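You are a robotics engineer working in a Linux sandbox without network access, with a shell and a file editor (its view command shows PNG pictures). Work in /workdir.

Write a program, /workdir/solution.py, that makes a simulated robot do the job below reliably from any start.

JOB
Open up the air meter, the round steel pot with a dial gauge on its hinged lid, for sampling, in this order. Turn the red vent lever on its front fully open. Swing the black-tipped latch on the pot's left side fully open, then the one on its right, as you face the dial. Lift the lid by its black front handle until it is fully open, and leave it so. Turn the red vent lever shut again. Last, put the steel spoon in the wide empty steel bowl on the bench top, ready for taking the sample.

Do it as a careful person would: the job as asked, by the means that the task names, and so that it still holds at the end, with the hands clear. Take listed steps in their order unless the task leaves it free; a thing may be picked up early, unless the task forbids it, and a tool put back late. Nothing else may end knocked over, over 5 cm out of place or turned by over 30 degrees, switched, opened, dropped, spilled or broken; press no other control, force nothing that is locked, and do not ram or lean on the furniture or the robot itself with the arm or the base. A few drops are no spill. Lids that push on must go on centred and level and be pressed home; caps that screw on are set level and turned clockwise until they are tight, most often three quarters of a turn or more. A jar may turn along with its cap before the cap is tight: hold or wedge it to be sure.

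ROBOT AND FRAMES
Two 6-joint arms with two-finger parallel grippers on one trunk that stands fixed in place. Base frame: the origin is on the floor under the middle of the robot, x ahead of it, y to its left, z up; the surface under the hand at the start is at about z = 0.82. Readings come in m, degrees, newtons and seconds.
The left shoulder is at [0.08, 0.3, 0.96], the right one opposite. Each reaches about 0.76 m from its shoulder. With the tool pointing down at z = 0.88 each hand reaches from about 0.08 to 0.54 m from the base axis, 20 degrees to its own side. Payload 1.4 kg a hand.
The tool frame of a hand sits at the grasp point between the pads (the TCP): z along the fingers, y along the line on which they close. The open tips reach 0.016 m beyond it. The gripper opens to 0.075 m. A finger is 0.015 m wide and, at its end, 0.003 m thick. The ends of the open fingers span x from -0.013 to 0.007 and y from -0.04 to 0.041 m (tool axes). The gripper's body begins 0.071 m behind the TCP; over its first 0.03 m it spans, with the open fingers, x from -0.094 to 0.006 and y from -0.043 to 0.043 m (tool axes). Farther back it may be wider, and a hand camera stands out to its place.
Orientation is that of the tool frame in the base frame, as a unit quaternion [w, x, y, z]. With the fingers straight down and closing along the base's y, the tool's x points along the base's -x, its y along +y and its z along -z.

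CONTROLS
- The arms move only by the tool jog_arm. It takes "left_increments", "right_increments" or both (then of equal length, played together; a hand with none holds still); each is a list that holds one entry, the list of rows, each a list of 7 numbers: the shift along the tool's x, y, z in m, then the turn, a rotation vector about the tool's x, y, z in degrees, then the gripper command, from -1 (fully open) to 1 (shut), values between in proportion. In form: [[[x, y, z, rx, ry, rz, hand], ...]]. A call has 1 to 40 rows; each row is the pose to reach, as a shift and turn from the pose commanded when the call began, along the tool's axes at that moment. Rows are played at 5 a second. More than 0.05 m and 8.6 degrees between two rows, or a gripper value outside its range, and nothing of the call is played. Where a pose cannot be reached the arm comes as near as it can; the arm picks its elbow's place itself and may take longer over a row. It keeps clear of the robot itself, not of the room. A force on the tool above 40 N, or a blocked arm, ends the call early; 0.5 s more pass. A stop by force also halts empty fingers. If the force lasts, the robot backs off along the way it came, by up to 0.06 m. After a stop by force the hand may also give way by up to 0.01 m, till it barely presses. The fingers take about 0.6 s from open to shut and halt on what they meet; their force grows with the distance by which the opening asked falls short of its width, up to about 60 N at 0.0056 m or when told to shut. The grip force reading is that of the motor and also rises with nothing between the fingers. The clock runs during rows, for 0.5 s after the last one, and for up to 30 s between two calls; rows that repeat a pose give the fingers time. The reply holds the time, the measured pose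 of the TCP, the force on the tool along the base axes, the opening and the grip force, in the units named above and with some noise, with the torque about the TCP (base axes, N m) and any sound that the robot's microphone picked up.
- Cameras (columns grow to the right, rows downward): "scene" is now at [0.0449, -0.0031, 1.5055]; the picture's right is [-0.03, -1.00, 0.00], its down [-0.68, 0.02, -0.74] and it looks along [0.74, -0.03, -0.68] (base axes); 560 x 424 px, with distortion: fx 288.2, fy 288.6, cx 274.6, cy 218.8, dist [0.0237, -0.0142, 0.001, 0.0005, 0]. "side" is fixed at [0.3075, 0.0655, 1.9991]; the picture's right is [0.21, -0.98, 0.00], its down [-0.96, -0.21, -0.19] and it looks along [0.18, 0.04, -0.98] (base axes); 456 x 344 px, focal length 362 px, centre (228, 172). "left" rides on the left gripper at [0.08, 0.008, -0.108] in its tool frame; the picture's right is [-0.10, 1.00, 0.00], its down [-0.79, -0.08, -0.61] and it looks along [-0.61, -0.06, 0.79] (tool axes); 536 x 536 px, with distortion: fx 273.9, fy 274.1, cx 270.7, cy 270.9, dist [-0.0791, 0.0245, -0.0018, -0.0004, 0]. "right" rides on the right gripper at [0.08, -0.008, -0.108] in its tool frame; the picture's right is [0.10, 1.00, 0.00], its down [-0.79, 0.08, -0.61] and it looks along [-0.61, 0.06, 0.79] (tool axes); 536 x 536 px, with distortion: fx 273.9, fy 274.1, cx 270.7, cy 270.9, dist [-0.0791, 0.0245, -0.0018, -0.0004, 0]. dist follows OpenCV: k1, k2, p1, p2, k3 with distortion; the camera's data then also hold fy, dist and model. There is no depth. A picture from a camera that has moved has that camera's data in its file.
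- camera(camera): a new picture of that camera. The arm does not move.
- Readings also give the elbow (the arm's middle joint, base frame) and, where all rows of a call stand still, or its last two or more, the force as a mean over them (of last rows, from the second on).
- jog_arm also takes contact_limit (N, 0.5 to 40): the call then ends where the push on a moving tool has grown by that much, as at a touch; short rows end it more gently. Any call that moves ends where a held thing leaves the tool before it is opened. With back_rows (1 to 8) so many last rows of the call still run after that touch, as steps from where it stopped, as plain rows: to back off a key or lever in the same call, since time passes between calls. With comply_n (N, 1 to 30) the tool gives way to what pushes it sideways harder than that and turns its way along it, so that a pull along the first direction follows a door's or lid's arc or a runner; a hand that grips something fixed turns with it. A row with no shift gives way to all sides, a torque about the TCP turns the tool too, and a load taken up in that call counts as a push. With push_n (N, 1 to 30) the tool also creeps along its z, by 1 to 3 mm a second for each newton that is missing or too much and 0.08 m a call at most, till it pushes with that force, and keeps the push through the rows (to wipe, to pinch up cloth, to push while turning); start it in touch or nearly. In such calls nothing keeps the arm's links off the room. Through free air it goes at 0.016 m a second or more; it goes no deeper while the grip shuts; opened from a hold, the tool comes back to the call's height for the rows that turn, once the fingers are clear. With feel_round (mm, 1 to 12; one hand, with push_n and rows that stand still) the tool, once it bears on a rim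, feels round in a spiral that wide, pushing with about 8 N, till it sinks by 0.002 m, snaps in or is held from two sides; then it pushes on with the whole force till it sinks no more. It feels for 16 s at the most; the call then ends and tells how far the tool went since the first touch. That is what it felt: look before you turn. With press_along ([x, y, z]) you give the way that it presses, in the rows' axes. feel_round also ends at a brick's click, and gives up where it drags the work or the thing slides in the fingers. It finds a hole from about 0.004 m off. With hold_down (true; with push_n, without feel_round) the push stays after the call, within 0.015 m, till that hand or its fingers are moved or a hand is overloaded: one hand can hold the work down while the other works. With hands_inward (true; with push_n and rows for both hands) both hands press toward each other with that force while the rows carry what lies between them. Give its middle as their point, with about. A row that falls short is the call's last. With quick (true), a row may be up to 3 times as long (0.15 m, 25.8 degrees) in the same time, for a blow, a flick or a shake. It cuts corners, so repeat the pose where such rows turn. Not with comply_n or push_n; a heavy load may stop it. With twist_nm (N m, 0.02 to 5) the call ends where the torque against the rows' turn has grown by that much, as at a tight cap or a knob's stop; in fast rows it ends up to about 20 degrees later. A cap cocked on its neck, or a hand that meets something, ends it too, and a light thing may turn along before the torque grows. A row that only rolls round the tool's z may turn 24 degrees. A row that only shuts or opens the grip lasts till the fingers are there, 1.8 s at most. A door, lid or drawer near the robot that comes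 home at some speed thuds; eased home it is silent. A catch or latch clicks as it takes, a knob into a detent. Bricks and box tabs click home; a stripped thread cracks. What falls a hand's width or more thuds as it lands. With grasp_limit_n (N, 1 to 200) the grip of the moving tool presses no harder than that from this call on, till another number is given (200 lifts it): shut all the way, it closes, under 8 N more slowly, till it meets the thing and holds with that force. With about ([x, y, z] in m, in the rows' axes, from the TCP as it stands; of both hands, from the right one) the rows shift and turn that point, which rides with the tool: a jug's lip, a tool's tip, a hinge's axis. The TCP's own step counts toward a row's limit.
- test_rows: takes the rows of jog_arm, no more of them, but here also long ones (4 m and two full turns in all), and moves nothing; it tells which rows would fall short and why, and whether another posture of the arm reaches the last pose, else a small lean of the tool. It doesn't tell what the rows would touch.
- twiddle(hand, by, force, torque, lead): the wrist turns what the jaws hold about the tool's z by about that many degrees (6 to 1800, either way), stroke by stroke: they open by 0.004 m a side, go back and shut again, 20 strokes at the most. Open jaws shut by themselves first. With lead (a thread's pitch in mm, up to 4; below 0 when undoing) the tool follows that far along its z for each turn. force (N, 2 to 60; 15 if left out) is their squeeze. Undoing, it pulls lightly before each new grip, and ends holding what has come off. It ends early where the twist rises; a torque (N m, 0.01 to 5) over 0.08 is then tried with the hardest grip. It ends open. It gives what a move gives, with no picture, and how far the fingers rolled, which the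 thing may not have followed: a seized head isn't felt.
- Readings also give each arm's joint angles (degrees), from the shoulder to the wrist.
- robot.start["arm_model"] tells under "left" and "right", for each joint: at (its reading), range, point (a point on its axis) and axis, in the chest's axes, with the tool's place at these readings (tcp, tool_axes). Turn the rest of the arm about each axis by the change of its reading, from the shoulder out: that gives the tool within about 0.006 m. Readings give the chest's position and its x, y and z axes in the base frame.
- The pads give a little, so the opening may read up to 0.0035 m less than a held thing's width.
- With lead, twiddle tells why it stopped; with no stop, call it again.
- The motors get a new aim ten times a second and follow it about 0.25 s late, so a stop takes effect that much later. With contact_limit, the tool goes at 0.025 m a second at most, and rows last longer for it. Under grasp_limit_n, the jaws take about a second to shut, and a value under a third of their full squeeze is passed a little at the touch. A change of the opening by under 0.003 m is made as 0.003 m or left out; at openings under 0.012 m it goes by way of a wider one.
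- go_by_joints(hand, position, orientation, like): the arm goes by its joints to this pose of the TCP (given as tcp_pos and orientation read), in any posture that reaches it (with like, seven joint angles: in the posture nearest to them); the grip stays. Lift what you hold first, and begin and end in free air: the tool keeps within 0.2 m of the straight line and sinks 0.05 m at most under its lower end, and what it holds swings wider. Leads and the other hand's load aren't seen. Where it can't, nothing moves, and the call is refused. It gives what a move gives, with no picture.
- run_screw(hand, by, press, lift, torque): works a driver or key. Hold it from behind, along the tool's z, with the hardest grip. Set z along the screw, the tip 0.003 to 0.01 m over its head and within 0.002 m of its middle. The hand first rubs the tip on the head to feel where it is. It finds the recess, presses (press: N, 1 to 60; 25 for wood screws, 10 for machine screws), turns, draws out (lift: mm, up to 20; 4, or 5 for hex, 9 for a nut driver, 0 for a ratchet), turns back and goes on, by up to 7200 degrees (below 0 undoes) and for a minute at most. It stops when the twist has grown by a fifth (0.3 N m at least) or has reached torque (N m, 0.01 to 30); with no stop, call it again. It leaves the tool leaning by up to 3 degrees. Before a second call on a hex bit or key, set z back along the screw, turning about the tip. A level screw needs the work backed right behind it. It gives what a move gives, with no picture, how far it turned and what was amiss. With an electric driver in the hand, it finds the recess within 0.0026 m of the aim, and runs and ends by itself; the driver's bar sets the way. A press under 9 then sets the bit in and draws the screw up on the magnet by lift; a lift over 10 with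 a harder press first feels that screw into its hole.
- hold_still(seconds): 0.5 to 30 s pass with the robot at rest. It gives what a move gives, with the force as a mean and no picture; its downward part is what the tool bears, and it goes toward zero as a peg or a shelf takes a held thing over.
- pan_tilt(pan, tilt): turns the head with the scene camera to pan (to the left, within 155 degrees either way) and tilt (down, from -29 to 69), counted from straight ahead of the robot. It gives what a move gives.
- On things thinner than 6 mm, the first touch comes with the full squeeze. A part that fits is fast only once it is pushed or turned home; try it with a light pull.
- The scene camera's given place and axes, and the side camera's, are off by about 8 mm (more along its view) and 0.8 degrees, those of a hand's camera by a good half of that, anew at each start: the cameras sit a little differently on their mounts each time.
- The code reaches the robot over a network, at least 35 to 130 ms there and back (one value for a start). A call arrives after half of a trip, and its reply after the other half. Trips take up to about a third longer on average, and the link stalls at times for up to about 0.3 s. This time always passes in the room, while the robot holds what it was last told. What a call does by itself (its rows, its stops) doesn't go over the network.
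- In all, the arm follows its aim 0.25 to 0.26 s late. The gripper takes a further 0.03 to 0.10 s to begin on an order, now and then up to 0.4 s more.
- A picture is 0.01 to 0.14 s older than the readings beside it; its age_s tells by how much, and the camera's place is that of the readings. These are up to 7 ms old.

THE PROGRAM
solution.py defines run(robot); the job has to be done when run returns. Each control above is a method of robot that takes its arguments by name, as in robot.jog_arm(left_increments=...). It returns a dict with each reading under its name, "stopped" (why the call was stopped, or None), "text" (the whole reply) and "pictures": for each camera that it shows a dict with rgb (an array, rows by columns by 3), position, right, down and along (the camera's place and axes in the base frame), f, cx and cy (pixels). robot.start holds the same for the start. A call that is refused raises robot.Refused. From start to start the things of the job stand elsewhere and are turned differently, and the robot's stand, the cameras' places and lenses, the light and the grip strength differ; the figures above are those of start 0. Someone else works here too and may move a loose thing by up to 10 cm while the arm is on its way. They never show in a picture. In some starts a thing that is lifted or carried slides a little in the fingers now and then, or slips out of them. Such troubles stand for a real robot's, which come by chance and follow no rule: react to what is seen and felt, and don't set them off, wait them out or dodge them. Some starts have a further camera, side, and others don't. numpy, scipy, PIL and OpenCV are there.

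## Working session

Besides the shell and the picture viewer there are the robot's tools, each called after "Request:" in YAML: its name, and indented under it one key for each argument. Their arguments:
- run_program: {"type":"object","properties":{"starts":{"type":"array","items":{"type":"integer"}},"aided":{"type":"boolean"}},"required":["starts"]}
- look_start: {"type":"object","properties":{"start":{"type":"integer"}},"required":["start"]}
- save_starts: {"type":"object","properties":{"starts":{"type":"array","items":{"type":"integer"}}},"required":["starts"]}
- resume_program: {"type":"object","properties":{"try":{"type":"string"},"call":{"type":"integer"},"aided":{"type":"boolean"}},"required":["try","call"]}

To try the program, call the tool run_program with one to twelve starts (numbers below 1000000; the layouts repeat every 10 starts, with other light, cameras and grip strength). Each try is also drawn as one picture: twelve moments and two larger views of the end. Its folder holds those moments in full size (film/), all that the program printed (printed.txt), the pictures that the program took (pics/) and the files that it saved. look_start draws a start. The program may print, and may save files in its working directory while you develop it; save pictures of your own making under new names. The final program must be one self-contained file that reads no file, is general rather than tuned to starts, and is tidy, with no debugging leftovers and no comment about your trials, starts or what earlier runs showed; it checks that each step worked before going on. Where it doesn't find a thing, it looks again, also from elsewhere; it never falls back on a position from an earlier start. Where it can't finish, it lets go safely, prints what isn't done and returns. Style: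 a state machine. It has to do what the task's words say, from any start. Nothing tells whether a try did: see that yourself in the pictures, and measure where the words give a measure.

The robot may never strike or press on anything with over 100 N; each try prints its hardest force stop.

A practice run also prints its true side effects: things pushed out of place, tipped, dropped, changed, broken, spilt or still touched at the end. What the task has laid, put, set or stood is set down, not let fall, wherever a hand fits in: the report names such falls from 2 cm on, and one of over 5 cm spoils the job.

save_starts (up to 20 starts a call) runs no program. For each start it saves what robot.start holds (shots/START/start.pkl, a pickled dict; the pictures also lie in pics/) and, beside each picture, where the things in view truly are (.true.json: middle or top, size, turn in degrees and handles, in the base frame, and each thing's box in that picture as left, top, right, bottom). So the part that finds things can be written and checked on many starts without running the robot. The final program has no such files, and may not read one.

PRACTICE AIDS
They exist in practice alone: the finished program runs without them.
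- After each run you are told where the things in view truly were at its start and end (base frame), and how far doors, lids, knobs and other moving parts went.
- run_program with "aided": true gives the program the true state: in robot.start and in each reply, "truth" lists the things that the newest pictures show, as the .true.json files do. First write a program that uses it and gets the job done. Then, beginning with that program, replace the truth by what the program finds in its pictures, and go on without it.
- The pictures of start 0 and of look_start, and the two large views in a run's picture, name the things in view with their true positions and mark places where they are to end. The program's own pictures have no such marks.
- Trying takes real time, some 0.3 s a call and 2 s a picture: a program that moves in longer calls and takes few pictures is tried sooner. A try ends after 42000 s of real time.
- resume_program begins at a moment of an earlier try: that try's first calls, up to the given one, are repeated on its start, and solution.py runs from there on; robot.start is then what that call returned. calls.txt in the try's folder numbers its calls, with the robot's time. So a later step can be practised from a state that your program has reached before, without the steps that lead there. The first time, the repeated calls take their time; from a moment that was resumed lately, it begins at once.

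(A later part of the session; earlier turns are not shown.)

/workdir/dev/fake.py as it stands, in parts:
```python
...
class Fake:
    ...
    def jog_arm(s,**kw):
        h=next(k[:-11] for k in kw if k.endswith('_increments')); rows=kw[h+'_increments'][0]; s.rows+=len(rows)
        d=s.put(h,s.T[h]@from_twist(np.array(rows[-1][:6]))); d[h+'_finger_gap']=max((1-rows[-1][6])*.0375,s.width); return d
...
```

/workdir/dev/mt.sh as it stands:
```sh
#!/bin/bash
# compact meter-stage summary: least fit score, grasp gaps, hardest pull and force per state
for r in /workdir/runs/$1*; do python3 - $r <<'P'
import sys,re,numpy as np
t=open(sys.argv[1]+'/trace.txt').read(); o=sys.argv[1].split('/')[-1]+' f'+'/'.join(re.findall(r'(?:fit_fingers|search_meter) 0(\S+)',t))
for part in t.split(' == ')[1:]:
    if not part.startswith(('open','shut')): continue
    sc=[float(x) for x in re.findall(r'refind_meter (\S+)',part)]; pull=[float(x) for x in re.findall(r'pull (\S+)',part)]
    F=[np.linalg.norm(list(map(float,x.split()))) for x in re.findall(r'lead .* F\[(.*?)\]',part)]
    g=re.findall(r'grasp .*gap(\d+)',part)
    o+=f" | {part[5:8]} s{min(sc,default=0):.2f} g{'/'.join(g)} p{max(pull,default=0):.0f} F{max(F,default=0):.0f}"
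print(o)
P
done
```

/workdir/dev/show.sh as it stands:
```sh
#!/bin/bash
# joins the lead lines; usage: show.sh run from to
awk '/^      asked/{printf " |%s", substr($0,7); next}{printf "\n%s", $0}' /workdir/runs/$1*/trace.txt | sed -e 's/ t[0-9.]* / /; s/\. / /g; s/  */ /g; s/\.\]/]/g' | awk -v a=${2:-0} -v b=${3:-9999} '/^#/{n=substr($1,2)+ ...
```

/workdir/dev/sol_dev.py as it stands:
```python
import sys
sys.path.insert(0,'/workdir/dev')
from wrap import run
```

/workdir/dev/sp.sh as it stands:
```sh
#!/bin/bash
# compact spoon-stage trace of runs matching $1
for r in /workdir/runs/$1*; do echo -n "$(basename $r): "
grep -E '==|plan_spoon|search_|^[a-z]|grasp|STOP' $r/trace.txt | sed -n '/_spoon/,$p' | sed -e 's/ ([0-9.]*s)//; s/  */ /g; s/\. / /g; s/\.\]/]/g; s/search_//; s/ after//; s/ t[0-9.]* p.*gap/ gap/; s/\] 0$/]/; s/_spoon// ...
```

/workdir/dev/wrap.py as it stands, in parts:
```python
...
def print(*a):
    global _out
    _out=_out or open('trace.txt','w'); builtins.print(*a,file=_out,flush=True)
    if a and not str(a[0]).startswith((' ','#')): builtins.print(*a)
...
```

Request:
run_program:
  starts: [21,23,25,27,28,29]

```text
start 21: the program ran to its end; ended at 303 s after 193 calls; force stops 1, the hardest at 40 N; side effects: none; picture: runs/013_start21/film.png
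truly, at the start (base frame, m): air content meter petcock middle [0.437, 0.15, 0.983], turned to 0.0 degrees (shut 0.0, open 90.0); air content meter left clamp middle [0.58, 0.284, 1.016], turned to 0.0 degrees (shut 0.0, open 60.0); air content meter right clamp middle [0.58, 0.016, 1.016], turned to 0.0 degrees (shut 0.0, open 60.0); air content meter lid middle [0.577, 0.148, 1.082], turned to -0.0 degrees (shut 0.0, open 80.0); sampling spoon middle [0.539, -0.089, 0.829], turned 109.0 degrees; weighing bowl middle [0.487, -0.295, 0.86], turned -90.0 degrees; air content meter main valve button middle [0.54, 0.215, 1.095], slid to -0.0 (shut 0.0, open 0.004); island south second drawer middle [0.537, -0.4, 0.673], slid to 0.0 (shut 0.0, open 0.26); rag middle [0.614, 0.41, 0.826], its own corners [[0.607, 0.46, 0.821], [0.527, 0.397, 0.821], [0.576, 0.335, 0.821], [0.706, 0.376, 0.821]], 68% lying open; porous stone middle [0.497, 0.13, 0.655], turned -131.0 degrees; porous stone middle [0.544, 0.207, 0.655], turned -23.0 degrees; island south first drawer middle [0.537, 0.15, 0.673], slid to 0.0 (shut 0.0, open 0.26); air content meter gauge needle middle [0.522, 0.155, 1.16], turned to -0.0 degrees (shut 0.0, open 270.0)
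truly, at the end (base frame, m): air content meter petcock middle [0.437, 0.15, 0.983], turned to -0.0 degrees (shut 0.0, open 90.0); air content meter left clamp middle [0.58, 0.333, 0.969], turned to 60.0 degrees (shut 0.0, open 60.0); air content meter right clamp middle [0.58, -0.033, 0.969], turned to 60.0 degrees (shut 0.0, open 60.0); air content meter lid middle [0.716, 0.148, 1.194], turned to 80.0 degrees (shut 0.0, open 80.0); sampling spoon middle [0.515, -0.304, 0.874], turned 165.0 degrees; weighing bowl middle [0.487, -0.295, 0.86], turned -90.0 degrees; drop-hammer tester hammer middle [0.581, -0.5, 1.305], slid to 0.299 (shut -0.045, open 0.3); rag middle [0.614, 0.41, 0.826], its own corners [[0.607, 0.46, 0.821], [0.527, 0.397, 0.821], [0.576, 0.335, 0.821], [0.706, 0.376, 0.821]], 68% lying open; island south second drawer middle [0.537, -0.4, 0.673], slid to 0.0 (shut 0.0, open 0.26)
truly, parts that move: air content meter petcock turns from 0 (shut) to 90 (open) degrees: 0 at the start, 0 to 90 on the way, -0 at the end; air content meter left clamp turns from 0 (shut) to 60 (open) degrees: 0 at the start, 0 to 60 on the way, 60 at the end; air content meter right clamp turns from 0 (shut) to 60 (open) degrees: 0 at the start, 0 to 60 on the way, 60 at the end; air content meter lid turns from 0 (shut) to 80 (open) degrees: -0 at the start, -0 to 80 on the way, 80 at the end; air content meter main valve button slides from 0 (shut) to 4 (open) mm: -0 at the start, -0 to -0 on the way, -0 at the end; island south second drawer slides from 0 (shut) to 260 (open) mm: 0 at the start, 0 to 0 on the way, 0 at the end; island south first drawer slides from 0 (shut) to 260 (open) mm: 0 at the start, 0 to 0 on the way, 0 at the end; air content meter gauge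 needle turns from 0 (shut) to 270 (open) degrees: -0 at the start, -0 to -0 on the way, 0 at the end
The air meter is open, its vent is shut and the spoon is in the bowl.

start 23: the program ran to its end; ended at 362 s after 205 calls; force stops 1, the hardest at 74 N; side effects: none; picture: runs/013_start23/film.png
truly, at the start (base frame, m): air content meter petcock middle [0.415, 0.557, 0.983], turned to 0.0 degrees (shut 0.0, open 90.0); air content meter left clamp middle [0.422, 0.752, 1.016], turned to 0.0 degrees (shut 0.0, open 60.0); air content meter right clamp middle [0.611, 0.563, 1.016], turned to 0.0 degrees (shut 0.0, open 60.0); air content meter lid middle [0.515, 0.654, 1.082], turned to -0.0 degrees (shut 0.0, open 80.0); sampling spoon middle [0.614, 0.497, 0.829], turned -139.0 degrees; weighing bowl middle [0.765, 0.277, 0.86], turned -45.0 degrees; rag middle [0.356, 0.865, 0.826], its own corners [[0.316, 0.896, 0.821], [0.304, 0.795, 0.821], [0.383, 0.785, 0.821], [0.445, 0.907, 0.821]], 68% lying open; air content meter main valve button middle [0.442, 0.675, 1.095], slid to -0.0 (shut 0.0, open 0.004); island south first drawer middle [0.486, 0.627, 0.673], slid to 0.0 (shut 0.0, open 0.26)
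truly, at the end (base frame, m): air content meter petcock middle [0.415, 0.557, 0.983], turned to -0.0 degrees (shut 0.0, open 90.0); air content meter left clamp middle [0.387, 0.787, 0.969], turned to 60.0 degrees (shut 0.0, open 60.0); air content meter right clamp middle [0.646, 0.528, 0.969], turned to 60.0 degrees (shut 0.0, open 60.0); air content meter lid middle [0.613, 0.752, 1.194], turned to 80.0 degrees (shut 0.0, open 80.0); sampling spoon middle [0.795, 0.272, 0.874], turned 163.0 degrees; weighing bowl middle [0.765, 0.277, 0.86], turned -45.0 degrees
truly, parts that move: air content meter petcock turns from 0 (shut) to 90 (open) degrees: 0 at the start, 0 to 90 on the way, -0 at the end; air content meter left clamp turns from 0 (shut) to 60 (open) degrees: 0 at the start, 0 to 60 on the way, 60 at the end; air content meter right clamp turns from 0 (shut) to 60 (open) degrees: 0 at the start, 0 to 60 on the way, 60 at the end; air content meter lid turns from 0 (shut) to 80 (open) degrees: -0 at the start, -0 to 80 on the way, 80 at the end; air content meter main valve button slides from 0 (shut) to 4 (open) mm: -0 at the start, -0 to -0 on the way, -0 at the end; island south first drawer slides from 0 (shut) to 260 (open) mm: 0 at the start, 0 to 0 on the way, 0 at the end; air content meter pump lever turns from -28 (shut) to 0 (open) degrees: -28 at the start, -28 to -28 on the way, -28 at the end; air content meter gauge needle turns from 0 (shut) to 270 (open) degrees: -0 at the start, -0 to -0 on the way, -0 at the end
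The air meter is open, its vent is shut and the spoon is in the bowl.

start 25: the program ran to its end; ended at 317 s after 192 calls; force stops 0; side effects: none; picture: runs/013_start25/film.png
truly, at the start (base frame, m): air content meter petcock middle [0.437, 0.05, 0.983], turned to 0.0 degrees (shut 0.0, open 90.0); air content meter left clamp middle [0.58, 0.184, 1.016], turned to 0.0 degrees (shut 0.0, open 60.0); air content meter right clamp middle [0.58, -0.084, 1.016], turned to 0.0 degrees (shut 0.0, open 60.0); air content meter lid middle [0.577, 0.048, 1.082], turned to -0.0 degrees (shut 0.0, open 80.0); sampling spoon middle [0.453, -0.171, 0.829], turned 129.0 degrees; weighing bowl middle [0.502, -0.398, 0.86], turned -84.0 degrees; rag middle [0.614, 0.31, 0.826], its own corners [[0.607, 0.36, 0.821], [0.527, 0.297, 0.821], [0.576, 0.235, 0.821], [0.706, 0.276, 0.821]], 68% lying open; air content meter main valve button middle [0.54, 0.115, 1.095], slid to -0.0 (shut 0.0, open 0.004); island south first drawer middle [0.537, 0.05, 0.673], slid to 0.0 (shut 0.0, open 0.26); porous stone middle [0.497, 0.03, 0.655], turned -131.0 degrees; island south second drawer middle [0.537, -0.5, 0.673], slid to 0.0 (shut 0.0, open 0.26)
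truly, at the end (base frame, m): air content meter petcock middle [0.437, 0.05, 0.983], turned to -0.0 degrees (shut 0.0, open 90.0); air content meter left clamp middle [0.58, 0.233, 0.969], turned to 60.0 degrees (shut 0.0, open 60.0); air content meter right clamp middle [0.58, -0.133, 0.969], turned to 60.0 degrees (shut 0.0, open 60.0); air content meter lid middle [0.716, 0.048, 1.194], turned to 80.0 degrees (shut 0.0, open 80.0); sampling spoon middle [0.532, -0.404, 0.874], turned 164.0 degrees; weighing bowl middle [0.502, -0.398, 0.86], turned -84.0 degrees; rag middle [0.614, 0.31, 0.826], its own corners [[0.607, 0.36, 0.821], [0.527, 0.297, 0.821], [0.576, 0.235, 0.821], [0.706, 0.276, 0.821]], 68% lying open; island south second drawer middle [0.537, -0.5, 0.673], slid to 0.0 (shut 0.0, open 0.26)
truly, parts that move: air content meter petcock turns from 0 (shut) to 90 (open) degrees: 0 at the start, 0 to 90 on the way, -0 at the end; air content meter left clamp turns from 0 (shut) to 60 (open) degrees: 0 at the start, 0 to 60 on the way, 60 at the end; air content meter right clamp turns from 0 (shut) to 60 (open) degrees: 0 at the start, 0 to 60 on the way, 60 at the end; air content meter lid turns from 0 (shut) to 80 (open) degrees: -0 at the start, -0 to 80 on the way, 80 at the end; air content meter main valve button slides from 0 (shut) to 4 (open) mm: -0 at the start, -0 to -0 on the way, -0 at the end; island south first drawer slides from 0 (shut) to 260 (open) mm: 0 at the start, 0 to 0 on the way, 0 at the end; island south second drawer slides from 0 (shut) to 260 (open) mm: 0 at the start, 0 to 0 on the way, 0 at the end; air content meter pump lever turns from -28 (shut) to 0 (open) degrees: -28 at the start, -28 to -28 on the way, -28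 at the end
The air meter is open, its vent is shut and the spoon is in the bowl.

start 27: the program ran to its end; ended at 295 s after 185 calls; force stops 0; side effects: none; picture: runs/013_start27/film.png
truly, at the start (base frame, m): air content meter petcock middle [0.437, 0.15, 0.983], turned to 0.0 degrees (shut 0.0, open 90.0); air content meter left clamp middle [0.58, 0.284, 1.016], turned to 0.0 degrees (shut 0.0, open 60.0); air content meter right clamp middle [0.58, 0.016, 1.016], turned to 0.0 degrees (shut 0.0, open 60.0); air content meter lid middle [0.577, 0.148, 1.082], turned to -0.0 degrees (shut 0.0, open 80.0); sampling spoon middle [0.508, -0.091, 0.829], turned -37.0 degrees; weighing bowl middle [0.487, -0.295, 0.86], turned -90.0 degrees; air content meter main valve button middle [0.54, 0.215, 1.095], slid to -0.0 (shut 0.0, open 0.004); island south second drawer middle [0.537, -0.4, 0.673], slid to 0.0 (shut 0.0, open 0.26); rag middle [0.614, 0.41, 0.826], its own corners [[0.607, 0.46, 0.821], [0.527, 0.397, 0.821], [0.576, 0.335, 0.821], [0.706, 0.376, 0.821]], 68% lying open; porous stone middle [0.497, 0.13, 0.655], turned -131.0 degrees; porous stone middle [0.544, 0.207, 0.655], turned -23.0 degrees; island south first drawer middle [0.537, 0.15, 0.673], slid to 0.0 (shut 0.0, open 0.26); air content meter gauge needle middle [0.522, 0.155, 1.16], turned to -0.0 degrees (shut 0.0, open 270.0)
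truly, at the end (base frame, m): air content meter petcock middle [0.437, 0.15, 0.983], turned to -0.0 degrees (shut 0.0, open 90.0); air content meter left clamp middle [0.58, 0.333, 0.969], turned to 60.0 degrees (shut 0.0, open 60.0); air content meter right clamp middle [0.58, -0.033, 0.969], turned to 60.0 degrees (shut 0.0, open 60.0); air content meter lid middle [0.716, 0.148, 1.194], turned to 80.0 degrees (shut 0.0, open 80.0); sampling spoon middle [0.488, -0.265, 0.874], turned -88.0 degrees; weighing bowl middle [0.487, -0.295, 0.86], turned -90.0 degrees; rag middle [0.614, 0.41, 0.826], its own corners [[0.607, 0.46, 0.821], [0.527, 0.397, 0.821], [0.576, 0.335, 0.821], [0.706, 0.376, 0.821]], 68% lying open; drop-hammer tester hammer middle [0.581, -0.5, 1.305], slid to 0.299 (shut -0.045, open 0.3); island south second drawer middle [0.537, -0.4, 0.673], slid to 0.0 (shut 0.0, open 0.26)
truly, parts that move: air content meter petcock turns from 0 (shut) to 90 (open) degrees: 0 at the start, 0 to 90 on the way, -0 at the end; air content meter left clamp turns from 0 (shut) to 60 (open) degrees: 0 at the start, 0 to 60 on the way, 60 at the end; air content meter right clamp turns from 0 (shut) to 60 (open) degrees: 0 at the start, 0 to 60 on the way, 60 at the end; air content meter lid turns from 0 (shut) to 80 (open) degrees: -0 at the start, -0 to 80 on the way, 80 at the end; air content meter main valve button slides from 0 (shut) to 4 (open) mm: -0 at the start, -0 to -0 on the way, -0 at the end; island south second drawer slides from 0 (shut) to 260 (open) mm: 0 at the start, 0 to 0 on the way, 0 at the end; island south first drawer slides from 0 (shut) to 260 (open) mm: 0 at the start, 0 to 0 on the way, 0 at the end; air content meter gauge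 needle turns from 0 (shut) to 270 (open) degrees: -0 at the start, -0 to -0 on the way, -0 at the end
The air meter is open, its vent is shut and the spoon is in the bowl.

start 28: the program ran to its end; ended at 474 s after 275 calls; force stops 0; side effects: none; picture: runs/013_start28/film.png
truly, at the start (base frame, m): air content meter petcock middle [0.437, 0.05, 0.983], turned to 0.0 degrees (shut 0.0, open 90.0); air content meter left clamp middle [0.58, 0.184, 1.016], turned to 0.0 degrees (shut 0.0, open 60.0); air content meter right clamp middle [0.58, -0.084, 1.016], turned to 0.0 degrees (shut 0.0, open 60.0); air content meter lid middle [0.577, 0.048, 1.082], turned to -0.0 degrees (shut 0.0, open 80.0); sampling spoon middle [0.484, -0.192, 0.829], turned -117.0 degrees; weighing bowl middle [0.487, -0.395, 0.86], turned -90.0 degrees; rag middle [0.614, 0.31, 0.826], its own corners [[0.607, 0.36, 0.821], [0.527, 0.297, 0.821], [0.576, 0.235, 0.821], [0.706, 0.276, 0.821]], 68% lying open; air content meter main valve button middle [0.54, 0.115, 1.095], slid to -0.0 (shut 0.0, open 0.004); porous stone middle [0.544, 0.107, 0.655], turned -23.0 degrees; island south first drawer middle [0.537, 0.05, 0.673], slid to 0.0 (shut 0.0, open 0.26); porous stone middle [0.497, 0.03, 0.655], turned -131.0 degrees; island south second drawer middle [0.537, -0.5, 0.673], slid to 0.0 (shut 0.0, open 0.26); air content meter gauge needle middle [0.522, 0.055, 1.16], turned to -0.0 degrees (shut 0.0, open 270.0)
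truly, at the end (base frame, m): air content meter petcock middle [0.437, 0.05, 0.983], turned to -0.0 degrees (shut 0.0, open 90.0); air content meter left clamp middle [0.58, 0.233, 0.969], turned to 60.0 degrees (shut 0.0, open 60.0); air content meter right clamp middle [0.58, -0.133, 0.969], turned to 60.0 degrees (shut 0.0, open 60.0); air content meter lid middle [0.716, 0.048, 1.194], turned to 80.0 degrees (shut 0.0, open 80.0); sampling spoon middle [0.513, -0.39, 0.874], turned -165.0 degrees; weighing bowl middle [0.487, -0.395, 0.86], turned -90.0 degrees; rag middle [0.614, 0.31, 0.826], its own corners [[0.607, 0.36, 0.821], [0.527, 0.297, 0.821], [0.576, 0.235, 0.821], [0.706, 0.276, 0.821]], 68% lying open
truly, parts that move: air content meter petcock turns from 0 (shut) to 90 (open) degrees: 0 at the start, 0 to 90 on the way, -0 at the end; air content meter left clamp turns from 0 (shut) to 60 (open) degrees: 0 at the start, 0 to 60 on the way, 60 at the end; air content meter right clamp turns from 0 (shut) to 60 (open) degrees: 0 at the start, 0 to 60 on the way, 60 at the end; air content meter lid turns from 0 (shut) to 80 (open) degrees: -0 at the start, -0 to 80 on the way, 80 at the end; air content meter main valve button slides from 0 (shut) to 4 (open) mm: -0 at the start, -0 to -0 on the way, -0 at the end; island south first drawer slides from 0 (shut) to 260 (open) mm: 0 at the start, 0 to 0 on the way, 0 at the end; island south second drawer slides from 0 (shut) to 260 (open) mm: 0 at the start, 0 to 0 on the way, 0 at the end; air content meter gauge needle turns from 0 (shut) to 270 (open) degrees: -0 at the start, -0 to -0 on the way, -0 at the end
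Setback in lay_spoon: the right hand was stopped: stopped in row 7 (right hand): the held thing left the tool; the commanded pose is now the measured one
Setback in lay_spoon: the right arm was stopped on its way: stopped in row 4 (right hand): the held thing left the tool; the commanded pose is now the measured one
Setback in lay_spoon: the right hand was stopped: stopped in row 9 (right hand): the held thing left the tool; the commanded pose is now the measured one
The air meter is open, its vent is shut and the spoon is in the bowl.

start 29: the program ran to its end; ended at 295 s after 185 calls; force stops 0; side effects: none; picture: runs/013_start29/film.png
truly, at the start (base frame, m): air content meter petcock middle [0.437, 0.15, 0.983], turned to 0.0 degrees (shut 0.0, open 90.0); air content meter left clamp middle [0.58, 0.284, 1.016], turned to 0.0 degrees (shut 0.0, open 60.0); air content meter right clamp middle [0.58, 0.016, 1.016], turned to 0.0 degrees (shut 0.0, open 60.0); air content meter lid middle [0.577, 0.148, 1.082], turned to -0.0 degrees (shut 0.0, open 80.0); sampling spoon middle [0.455, -0.093, 0.829], turned 83.0 degrees; weighing bowl middle [0.487, -0.295, 0.86], turned -90.0 degrees; air content meter main valve button middle [0.54, 0.215, 1.095], slid to -0.0 (shut 0.0, open 0.004); island south second drawer middle [0.537, -0.4, 0.673], slid to 0.0 (shut 0.0, open 0.26); rag middle [0.614, 0.41, 0.826], its own corners [[0.607, 0.46, 0.821], [0.527, 0.397, 0.821], [0.576, 0.335, 0.821], [0.706, 0.376, 0.821]], 68% lying open; porous stone middle [0.497, 0.13, 0.655], turned -131.0 degrees; porous stone middle [0.544, 0.207, 0.655], turned -23.0 degrees; island south first drawer middle [0.537, 0.15, 0.673], slid to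 0.0 (shut 0.0, open 0.26); air content meter gauge needle middle [0.522, 0.155, 1.16], turned to -0.0 degrees (shut 0.0, open 270.0)
truly, at the end (base frame, m): air content meter petcock middle [0.437, 0.15, 0.983], turned to -0.0 degrees (shut 0.0, open 90.0); air content meter left clamp middle [0.58, 0.333, 0.969], turned to 60.0 degrees (shut 0.0, open 60.0); air content meter right clamp middle [0.58, -0.033, 0.969], turned to 60.0 degrees (shut 0.0, open 60.0); air content meter lid middle [0.716, 0.148, 1.194], turned to 80.0 degrees (shut 0.0, open 80.0); sampling spoon middle [0.555, -0.277, 0.874], turned 102.0 degrees; weighing bowl middle [0.549, -0.25, 0.86], turned -90.0 degrees; rag middle [0.614, 0.41, 0.826], its own corners [[0.607, 0.46, 0.821], [0.527, 0.397, 0.821], [0.576, 0.335, 0.821], [0.706, 0.376, 0.821]], 68% lying open; drop-hammer tester hammer middle [0.581, -0.5, 1.305], slid to 0.299 (shut -0.045, open 0.3); island south second drawer middle [0.537, -0.4, 0.673], slid to 0.0 (shut 0.0, open 0.26)
truly, parts that move: air content meter petcock turns from 0 (shut) to 90 (open) degrees: 0 at the start, 0 to 88.8 on the way, -0 at the end; air content meter left clamp turns from 0 (shut) to 60 (open) degrees: 0 at the start, 0 to 60 on the way, 60 at the end; air content meter right clamp turns from 0 (shut) to 60 (open) degrees: 0 at the start, 0 to 60 on the way, 60 at the end; air content meter lid turns from 0 (shut) to 80 (open) degrees: -0 at the start, -0 to 80 on the way, 80 at the end; air content meter main valve button slides from 0 (shut) to 4 (open) mm: -0 at the start, -0 to -0 on the way, -0 at the end; island south second drawer slides from 0 (shut) to 260 (open) mm: 0 at the start, 0 to 0 on the way, 0 at the end;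 island south first drawer slides from 0 (shut) to 260 (open) mm: 0 at the start, 0 to 0 on the way, 0 at the end; air content meter gauge needle turns from 0 (shut) to 270 (open) degrees: -0 at the start, -0 to -0 on the way, -0 at the end
The air meter is open, its vent is shut and the spoon is in the bowl.
```

```bash
cd /workdir; head -c 600 runs/013_start23/calls.txt; echo; grep -n -i stop runs/013_start2[138]/calls.txt | cut -c1-260; ls runs/013_start28
```

```text
1 0.9 s go_by_joints
2 3.9 s jog_arm
3 4.7 s go_by_joints
4 7.1 s jog_arm
5 8.1 s pan_tilt
6 8.2 s camera
7 12.9 s jog_arm
8 13.0 s camera
9 19.4 s jog_arm
10 19.5 s camera
11 22.2 s jog_arm
12 23.1 s jog_arm
13 24.7 s jog_arm
14 25.5 s jog_arm
15 26.3 s jog_arm
16 27.1 s jog_arm
17 28.4 s jog_arm
18 29.6 s jog_arm
19 30.8 s jog_arm
20 32.0 s jog_arm
21 33.1 s jog_arm
22 34.3 s jog_arm
23 35.5 s jog_arm
24 36.7 s jog_arm
25 37.9 s jog_arm
26 39.0 s jog_arm
27 40.2 s jog_arm
28 41.8 s jog_arm
29 43.4 s jog_arm
30 43.5 s camera
31 53.8 s jog_arm
32 53.9 s camera
33 56.4 s jog_arm
34 57.4 s jog_a
calls.txt
film
film.png
pics
printed.txt
solution.py
```

View /workdir/runs/013_start28/film.png

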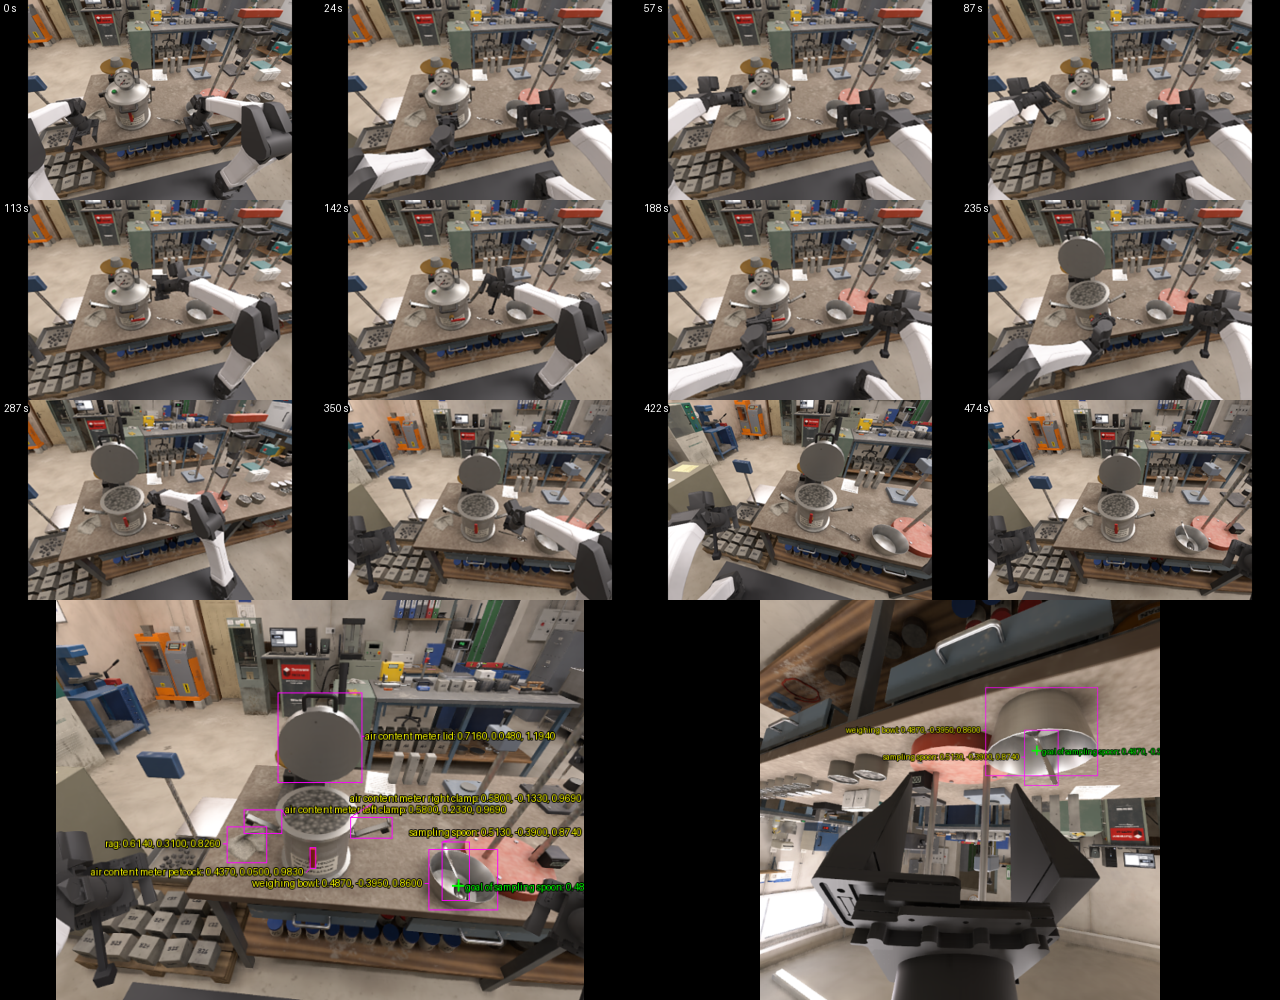

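```bash
cd /workdir; cp dev/sol_dev.py solution.py
```

```text
(no output)
```

Request:
run_program:
  starts: [23,28,29]
  aided: true

```text
start 23: the program ran to its end; ended at 363 s after 200 calls; force stops 0; side effects: none; picture: runs/014_start23/film.png
truly, at the start (base frame, m): air content meter petcock middle [0.415, 0.557, 0.983], turned to 0.0 degrees (shut 0.0, open 90.0); air content meter left clamp middle [0.422, 0.752, 1.016], turned to 0.0 degrees (shut 0.0, open 60.0); air content meter right clamp middle [0.611, 0.563, 1.016], turned to 0.0 degrees (shut 0.0, open 60.0); air content meter lid middle [0.515, 0.654, 1.082], turned to -0.0 degrees (shut 0.0, open 80.0); sampling spoon middle [0.614, 0.497, 0.829], turned -139.0 degrees; weighing bowl middle [0.765, 0.277, 0.86], turned -45.0 degrees; rag middle [0.356, 0.865, 0.826], its own corners [[0.316, 0.896, 0.821], [0.304, 0.795, 0.821], [0.383, 0.785, 0.821], [0.445, 0.907, 0.821]], 68% lying open; air content meter main valve button middle [0.442, 0.675, 1.095], slid to -0.0 (shut 0.0, open 0.004); island south first drawer middle [0.486, 0.627, 0.673], slid to 0.0 (shut 0.0, open 0.26)
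truly, at the end (base frame, m): air content meter petcock middle [0.415, 0.557, 0.983], turned to -0.0 degrees (shut 0.0, open 90.0); air content meter left clamp middle [0.387, 0.787, 0.969], turned to 60.0 degrees (shut 0.0, open 60.0); air content meter right clamp middle [0.646, 0.528, 0.969], turned to 60.0 degrees (shut 0.0, open 60.0); air content meter lid middle [0.613, 0.752, 1.194], turned to 80.0 degrees (shut 0.0, open 80.0); sampling spoon middle [0.788, 0.275, 0.873], turned 163.0 degrees; weighing bowl middle [0.764, 0.276, 0.86], turned -45.0 degrees
truly, parts that move: air content meter petcock turns from 0 (shut) to 90 (open) degrees: 0 at the start, 0 to 90 on the way, -0 at the end; air content meter left clamp turns from 0 (shut) to 60 (open) degrees: 0 at the start, 0 to 60 on the way, 60 at the end; air content meter right clamp turns from 0 (shut) to 60 (open) degrees: 0 at the start, 0 to 60 on the way, 60 at the end; air content meter lid turns from 0 (shut) to 80 (open) degrees: -0 at the start, -0 to 80 on the way, 80 at the end; air content meter main valve button slides from 0 (shut) to 4 (open) mm: -0 at the start, -0 to -0 on the way, -0 at the end; island south first drawer slides from 0 (shut) to 260 (open) mm: 0 at the start, 0 to 0 on the way, 0 at the end; air content meter pump lever turns from -28 (shut) to 0 (open) degrees: -28 at the start, -28 to -28 on the way, -28 at the end; air content meter gauge needle turns from 0 (shut) to 270 (open) degrees: -0 at the start, -0 to -0 on the way, -0 at the end
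The air meter is open, its vent is shut and the spoon is in the bowl.

start 28: the program ran to its end; ended at 339 s after 204 calls; force stops 0; side effects: none; picture: runs/014_start28/film.png
truly, at the start (base frame, m): air content meter petcock middle [0.437, 0.05, 0.983], turned to 0.0 degrees (shut 0.0, open 90.0); air content meter left clamp middle [0.58, 0.184, 1.016], turned to 0.0 degrees (shut 0.0, open 60.0); air content meter right clamp middle [0.58, -0.084, 1.016], turned to 0.0 degrees (shut 0.0, open 60.0); air content meter lid middle [0.577, 0.048, 1.082], turned to -0.0 degrees (shut 0.0, open 80.0); sampling spoon middle [0.484, -0.192, 0.829], turned -117.0 degrees; weighing bowl middle [0.487, -0.395, 0.86], turned -90.0 degrees; rag middle [0.614, 0.31, 0.826], its own corners [[0.607, 0.36, 0.821], [0.527, 0.297, 0.821], [0.576, 0.235, 0.821], [0.706, 0.276, 0.821]], 68% lying open; air content meter main valve button middle [0.54, 0.115, 1.095], slid to -0.0 (shut 0.0, open 0.004); porous stone middle [0.544, 0.107, 0.655], turned -23.0 degrees; island south first drawer middle [0.537, 0.05, 0.673], slid to 0.0 (shut 0.0, open 0.26); porous stone middle [0.497, 0.03, 0.655], turned -131.0 degrees; island south second drawer middle [0.537, -0.5, 0.673], slid to 0.0 (shut 0.0, open 0.26); air content meter gauge needle middle [0.522, 0.055, 1.16], turned to -0.0 degrees (shut 0.0, open 270.0)
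truly, at the end (base frame, m): air content meter petcock middle [0.437, 0.05, 0.983], turned to -0.0 degrees (shut 0.0, open 90.0); air content meter left clamp middle [0.58, 0.233, 0.969], turned to 60.0 degrees (shut 0.0, open 60.0); air content meter right clamp middle [0.58, -0.133, 0.969], turned to 60.0 degrees (shut 0.0, open 60.0); air content meter lid middle [0.716, 0.048, 1.194], turned to 80.0 degrees (shut 0.0, open 80.0); sampling spoon middle [0.51, -0.397, 0.872], turned 159.0 degrees; weighing bowl middle [0.487, -0.395, 0.86], turned -90.0 degrees; rag middle [0.614, 0.31, 0.826], its own corners [[0.607, 0.36, 0.821], [0.527, 0.297, 0.821], [0.576, 0.235, 0.821], [0.706, 0.276, 0.821]], 68% lying open
truly, parts that move: air content meter petcock turns from 0 (shut) to 90 (open) degrees: 0 at the start, 0 to 90 on the way, -0 at the end; air content meter left clamp turns from 0 (shut) to 60 (open) degrees: 0 at the start, 0 to 60 on the way, 60 at the end; air content meter right clamp turns from 0 (shut) to 60 (open) degrees: 0 at the start, 0 to 60 on the way, 60 at the end; air content meter lid turns from 0 (shut) to 80 (open) degrees: -0 at the start, -0 to 80 on the way, 80 at the end; air content meter main valve button slides from 0 (shut) to 4 (open) mm: -0 at the start, -0 to -0 on the way, -0 at the end; island south first drawer slides from 0 (shut) to 260 (open) mm: 0 at the start, 0 to 0 on the way, 0 at the end; island south second drawer slides from 0 (shut) to 260 (open) mm: 0 at the start, 0 to 0 on the way, 0 at the end; air content meter gauge needle turns from 0 (shut) to 270 (open) degrees: -0 at the start, -0 to -0 on the way, -0 at the end
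Setback in take_spoon: the spoon is not where it was seen
The air meter is open, its vent is shut and the spoon is in the bowl.

start 29: the program ran to its end; ended at 312 s after 191 calls; force stops 0; side effects: none; picture: runs/014_start29/film.png
truly, at the start (base frame, m): air content meter petcock middle [0.437, 0.15, 0.983], turned to 0.0 degrees (shut 0.0, open 90.0); air content meter left clamp middle [0.58, 0.284, 1.016], turned to 0.0 degrees (shut 0.0, open 60.0); air content meter right clamp middle [0.58, 0.016, 1.016], turned to 0.0 degrees (shut 0.0, open 60.0); air content meter lid middle [0.577, 0.148, 1.082], turned to -0.0 degrees (shut 0.0, open 80.0); sampling spoon middle [0.455, -0.093, 0.829], turned 83.0 degrees; weighing bowl middle [0.487, -0.295, 0.86], turned -90.0 degrees; air content meter main valve button middle [0.54, 0.215, 1.095], slid to -0.0 (shut 0.0, open 0.004); island south second drawer middle [0.537, -0.4, 0.673], slid to 0.0 (shut 0.0, open 0.26); rag middle [0.614, 0.41, 0.826], its own corners [[0.607, 0.46, 0.821], [0.527, 0.397, 0.821], [0.576, 0.335, 0.821], [0.706, 0.376, 0.821]], 68% lying open; porous stone middle [0.497, 0.13, 0.655], turned -131.0 degrees; porous stone middle [0.544, 0.207, 0.655], turned -23.0 degrees; island south first drawer middle [0.537, 0.15, 0.673], slid to 0.0 (shut 0.0, open 0.26); air content meter gauge needle middle [0.522, 0.155, 1.16], turned to -0.0 degrees (shut 0.0, open 270.0)
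truly, at the end (base frame, m): air content meter petcock middle [0.437, 0.15, 0.983], turned to -0.0 degrees (shut 0.0, open 90.0); air content meter left clamp middle [0.58, 0.333, 0.969], turned to 60.0 degrees (shut 0.0, open 60.0); air content meter right clamp middle [0.58, -0.033, 0.969], turned to 60.0 degrees (shut 0.0, open 60.0); air content meter lid middle [0.716, 0.148, 1.194], turned to 80.0 degrees (shut 0.0, open 80.0); sampling spoon middle [0.492, -0.258, 0.876], turned -87.0 degrees; weighing bowl middle [0.487, -0.295, 0.86], turned -90.0 degrees; rag middle [0.614, 0.41, 0.826], its own corners [[0.607, 0.46, 0.821], [0.527, 0.397, 0.821], [0.576, 0.335, 0.821], [0.706, 0.376, 0.821]], 68% lying open; drop-hammer tester hammer middle [0.581, -0.5, 1.305], slid to 0.299 (shut -0.045, open 0.3); island south second drawer middle [0.537, -0.4, 0.673], slid to 0.0 (shut 0.0, open 0.26)
truly, parts that move: air content meter petcock turns from 0 (shut) to 90 (open) degrees: 0 at the start, 0 to 90 on the way, -0 at the end; air content meter left clamp turns from 0 (shut) to 60 (open) degrees: 0 at the start, 0 to 60 on the way, 60 at the end; air content meter right clamp turns from 0 (shut) to 60 (open) degrees: 0 at the start, 0 to 60 on the way, 60 at the end; air content meter lid turns from 0 (shut) to 80 (open) degrees: -0 at the start, -0 to 80 on the way, 80 at the end; air content meter main valve button slides from 0 (shut) to 4 (open) mm: -0 at the start, -0 to -0 on the way, -0 at the end; island south second drawer slides from 0 (shut) to 260 (open) mm: 0 at the start, 0 to 0 on the way, 0 at the end; island south first drawer slides from 0 (shut) to 260 (open) mm: 0 at the start, 0 to 0 on the way, 0 at the end; air content meter gauge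 needle turns from 0 (shut) to 270 (open) degrees: -0 at the start, -0 to -0 on the way, 0 at the end
The air meter is open, its vent is shut and the spoon is in the bowl.
```

```bash
cd /workdir; for r in 013_start23 013_start21 013_start28; do echo $r; awk '{printf "%s", ($4=="camera"? " c"$1" " : $4=="go_by_joints" ? " G"$1" " : $4=="pan_tilt" ? "p" : ".")}' runs/$r/calls.txt; echo; done; dev/mt.sh 014; dev/sp.sh 014; dev/show.sh 014_start23 | grep -A0 -E 'lead l.* T 90.0 60.0 60.0 (7|8)' | cut -c1-170
```

```text
013_start23
 G1 . G3 .p c6 . c8 . c10 ................... c30 . c32 ............... c48 . c50 ............. c64 .. c67 .................. c86 . c88 ............. c102 . c104 .............................. c135  G136 . c138 ................ c155 .p c158 . c160 .. c163 . c165 ............ c178 . c180 ....... c188 p c190 .... c195 ...... c202 .p c205 
013_start21
 G1 . G3 .p c6 . c8 . c10 ................. c28 . c30 .............. c45 . c47 ............. c61 .. c64 . c66 ............... c82 . c84 ................ c101 .. c104 ............................. c134  G135 . c137 ................. c155 .p c158 . c160 .. c163 . c165 .. c168 . c170 ......... c180 .. c183 ...... c190 .p c193 
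013_start28
 G1 . G3 .p c6 . c8 . c10 ................. c28 . c30 .................. c49 . c51 ............. c65 .. c68 . c70 .................. c89 . c91 ............... c107 .. c110 ............................. c140 . c142 ................. c160 .p c163 . c165 .. c168 . c170 ......... G180 .p c183 .. c186 . c188 . c190 .. c193 . c195 .. c198 . c200 .......... G211 .p c214 .. c217 . c219 . c221 .. c224 . c226 ......... G236 .p c239 .. c242 . c244 .p c247 . c249 .. c252 . c254 ....... c262 .. c265 ...... c272 .p c275 
014_start23 f.80/.83 | ven s0.81 g16 p2 F7 | lef s0.76 g28/47 p8 F13 | rig s0.73 g29/47 p7 F20 | lid s0.78 g11 p14 F27 | ven s0.84 g16 p0 F13
014_start28 f.81/.85/.79/.79/.83 | ven s0.81 g15 p2 F10 | lef s0.62 g29/46 p8 F7 | rig s0.67 g29/47 p8 F8 | lid s0.77 g11 p11 F21 | ven s0.86 g16 p2 F9
014_start29 f.80/.87/.94 | ven s0.82 g15 p2 F8 | lef s0.68 g28/47 p7 F9 | rig s0.65 g28/47 p9 F16 | lid s0.80 g11 p13 F19 | ven s0.87 g17 p1 F10
014_start23:  == find 152; bowl 0.72 [-101 -445]; spoon 0.46 [-44 -186] 179; == inspect_bowl 155; bowl 0.82 [-93 -445]; == take 157; plan 3.1 left s9 lean-12 tilt36 f1 [-84 -186] 134; bowl 0.25 [-61 -367]; spoon 0.55 [-45 -183] 177; bowl 0.00 None; spoon 0.50 [-46 -182] 177;#167 grasp l gap5.4/31 tilt12; == turn 167; == take 172; plan 4.5 left s-14 lean-12 tilt27 f1 None; bowl 0.26 [38 -319]; spoon 0.62 [-82 -192] 136; bowl 0.14 [-165 -188]; spoon 0.61 [-78 -195] 135;#182 grasp l gap7.7/40 tilt13; == lay 182; bowl 0.23 [-157 -500]; bowl 0.55 [-99 -445]; bowl 0.00 None; == check_bowl 194; bowl 0.80 [-95 -445]; == check_meter 197;
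014_start28:  == find 160; bowl 0.81 [-97 -440]; spoon 0.61 [-95 -242] -118; == inspect_bowl 163; bowl 0.71 [-97 -438]; == take 165; plan 5.4 right s14 lean12 tilt0 f1 None; bowl 0.31 [-98 -439]; spoon 0.60 [-100 -237] -118; bowl 0.18 [124 -223]; spoon 0.40 [-27 -242] -120; == recover 170; == find 174; bowl 0.65 [-97 -439]; spoon 0.57 [-23 -240] -120; == inspect_bowl 177; bowl 0.70 [-97 -441]; == take 179; plan 4.1 right s12 lean40 tilt14 f1 None; bowl 0.27 [163 -246]; spoon 0.50 [-30 -244] -121; bowl 0.19 [-97 -438]; spoon 0.52 [-28 -246] -122;#189 grasp r gap2.1/28 tilt46; == lay 189; bowl 0.52 [-93 -443]; bowl 0.00 None; == check_bowl 198; bowl 0.65 [-97 -441]; == check_meter 201;
014_start29:  == find 157; bowl 0.71 [-98 -447]; spoon 0.63 [-124 -243] 86; == inspect_bowl 160; bowl 0.74 [-97 -440]; == take 162; plan 4.6 right s14 lean0 tilt0 f1 None; bowl 0.47 [-97 -443]; spoon 0.49 [-131 -239] 84; == take 166; plan 4.6 right s-37 lean0 tilt-14 f0 None; bowl 0.39 [-95 -441]; spoon 0.54 [-123 -235] 80; bowl 0.20 [5 -253]; spoon 0.54 [-126 -233] 83;#175 grasp r gap9.2/28 tilt2; == lay 175; bowl 0.57 [-96 -441]; bowl 0.55 [-93 -443]; == check_bowl 185; bowl 0.70 [-96 -439]; == check_meter 188;
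#125 lead l p[53 -6 516] e[-8 -9 11] r[1 -2 -1] F[-11 1 -3] gap11.7/30 T 90.0 60.0 60.0 74.5 |asked 75.0 felt 75.5 pull 6.3 off [ 1 -3 0 -1 -1 0]
#126 lead l p[80 -6 522] e[-12 -8 18] r[1 -3 -1] F[-14 -1 -4] gap11.5/30 T 90.0 60.0 60.0 79.9 |asked 80.5 felt 80.8 pull 5.7 off [ 1 -4 1 -1 -1 0]
#127 lead l p[87 -7 525] e[-16 -9 21] r[2 -3 -2] F[-25 1 -9] gap10.9/27 T 90.0 60.0 60.0 80.0 |asked 82.5 felt 82.2 pull 5.3 off [ 2 -5 1 0 1 0]
```

```bash
cd /workdir; sed -n '126,136p' runs/013_start23/calls.txt | tr '\n' ';'; echo; sed -n '125,135p' runs/013_start21/calls.txt | tr '\n' ';'; echo; sed -n '170,181p;200,211p;226,236p' runs/013_start28/calls.txt | sed 's/ s jog_arm//' | tr '\n' ';'; ls runs/013_start28/pics | grep png | tail -29 | tr '\n' ' '
```

```text
126 198.6 s jog_arm;127 199.8 s jog_arm;128 201.6 s jog_arm;129 202.9 s jog_arm;130 204.2 s jog_arm;131 205.0 s jog_arm;132 207.0 s jog_arm;133 208.6 s jog_arm;134 210.6 s jog_arm;135 210.7 s camera;136 212.9 s go_by_joints;
125 191.0 s jog_arm;126 192.1 s jog_arm;127 193.3 s jog_arm;128 194.5 s jog_arm;129 195.8 s jog_arm;130 196.6 s jog_arm;131 197.7 s jog_arm;132 199.3 s jog_arm;133 200.6 s jog_arm;134 200.7 s camera;135 203.0 s go_by_joints;
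170 272.4 s camera;171 276.7;172 277.9;173 278.7;174 280.9;175 283.6;176 286.0;177 286.7;178 287.9;179 289.6;180 290.4 s go_by_joints;181 294.1;200 332.2 s camera;201 337.2;202 338.4;203 339.2;204 341.4;205 343.6;206 346.4;207 347.8;208 348.9;209 349.7;210 350.9;211 351.7 s go_by_joints;226 382.6 s camera;227 387.2;228 388.5;229 389.3;230 391.5;231 393.9;232 396.6;233 397.4;234 398.6;235 399.9;236 400.7 s go_by_joints;193_scene.png 195_right.png 198_right.png 201_right.png 215_scene.png 218_right.png 220_right.png 222_right.png 226_right.png 228_right.png 231_right.png 234_right.png 249_scene.png 252_right.png 254_right.png 256_right.png 260_right.png 262_right.png 276_scene.png 279_right.png 281_right.png 284_scene.png 286_right.png 289_right.png 291_right.png 300_right.png 303_right.png 311_right.png 314_scene.png 
```

```bash
cd /workdir; cat > solution.py <<'E'
def run(robot):
    d=robot.start; h='left' if d['left_finger_gap']<0.05 else 'right'
    def tell(d): print(d['stopped'],[d[f'{h}_{k}'] for k in('tcp_pos','wrist_force','finger_gap','grip_force','joint angles')],[(t.get('now'),t['centre'],t.get('yaw'),t.get('tilt')) for t in d.get('truth',[]) if t['name'].endswith('lid' if h=='left' else 'spoon')])
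    tell(d)
    if h=='left': tell(robot.hold_still(seconds=1)); return
    robot.camera(camera=h)
    for k in range(3):
        tell(robot.jog_arm(right_increments=[[[0,0,-0.012*(i+1),0,0,0,1] for i in range(3)]])); robot.camera(camera=h)
E
```

```text
(no output)
```

Request:
resume_program:
  try: "013_start23"
  call: 130
  aided: true

```text
start 23: the program ran to its end; ended at 206 s after 1 calls; force stops 1, the hardest at 74 N; side effects: air meter lid is still touched; picture: runs/015_start23/film.png
truly, at the start (base frame, m): air content meter petcock middle [0.415, 0.557, 0.983], turned to 0.0 degrees (shut 0.0, open 90.0); air content meter left clamp middle [0.422, 0.752, 1.016], turned to 0.0 degrees (shut 0.0, open 60.0); air content meter right clamp middle [0.611, 0.563, 1.016], turned to 0.0 degrees (shut 0.0, open 60.0); air content meter lid middle [0.515, 0.654, 1.082], turned to -0.0 degrees (shut 0.0, open 80.0); sampling spoon middle [0.614, 0.497, 0.829], turned -139.0 degrees; weighing bowl middle [0.765, 0.277, 0.86], turned -45.0 degrees; rag middle [0.356, 0.865, 0.826], its own corners [[0.316, 0.896, 0.821], [0.304, 0.795, 0.821], [0.383, 0.785, 0.821], [0.445, 0.907, 0.821]], 68% lying open; air content meter main valve button middle [0.442, 0.675, 1.095], slid to -0.0 (shut 0.0, open 0.004); island south first drawer middle [0.486, 0.627, 0.673], slid to 0.0 (shut 0.0, open 0.26)
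truly, at the end (base frame, m): air content meter petcock middle [0.435, 0.537, 0.955], turned to 90.0 degrees (shut 0.0, open 90.0); air content meter left clamp middle [0.387, 0.787, 0.969], turned to 60.0 degrees (shut 0.0, open 60.0); air content meter right clamp middle [0.646, 0.528, 0.969], turned to 60.0 degrees (shut 0.0, open 60.0); air content meter lid middle [0.613, 0.752, 1.194], turned to 80.0 degrees (shut 0.0, open 80.0); sampling spoon middle [0.614, 0.497, 0.829], turned -139.0 degrees; weighing bowl middle [0.765, 0.277, 0.86], turned -45.0 degrees; air content meter main valve button middle [0.571, 0.804, 1.232], slid to -0.0 (shut 0.0, open 0.004); air content meter pump lever middle [0.762, 0.818, 1.3], turned to -28.0 degrees (shut -28.0, open 0.0); flow table plate middle [0.721, 0.976, 1.027], slid to -0.0 (shut 0.0, open 0.012)
truly, parts that move: air content meter petcock turns from 0 (shut) to 90 (open) degrees: 0 at the start, 0 to 90 on the way, 90 at the end; air content meter left clamp turns from 0 (shut) to 60 (open) degrees: 0 at the start, 0 to 60 on the way, 60 at the end; air content meter right clamp turns from 0 (shut) to 60 (open) degrees: 0 at the start, 0 to 60 on the way, 60 at the end; air content meter lid turns from 0 (shut) to 80 (open) degrees: -0 at the start, -0 to 80 on the way, 80 at the end; air content meter main valve button slides from 0 (shut) to 4 (open) mm: -0 at the start, -0 to -0 on the way, -0 at the end; island south first drawer slides from 0 (shut) to 260 (open) mm: 0 at the start, 0 to 0 on the way, 0 at the end; air content meter pump lever turns from -28 (shut) to 0 (open) degrees: -28 at the start, -28 to -28 on the way, -28 at the end; flow table plate slides from 0 (shut) to 12 (open) mm: -0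 at the start, -0 to -0 on the way, -0 at the end
stopped in row 3 (left hand): the force on the tool passed its limit at 74 N (the readings are from after the stop); the commanded pose is now the measured one [[0.5794, 0.7147, 1.3519], [2.3, 1.9, 0.6], 0.0106, 26.7, [-41.9, 50.7, 0.0, 28.9, -20.3, 92.1, 87.6]] [(80.0, [0.613, 0.752, 1.194], None, None)]
None [[0.5791, 0.7151, 1.3516], [-10.4, -10.0, -6.2], 0.0106, 26.4, [-41.9, 50.5, 0.0, 29.3, -20.3, 92.1, 87.6]] [(80.0, [0.613, 0.752, 1.194], None, None)]
```

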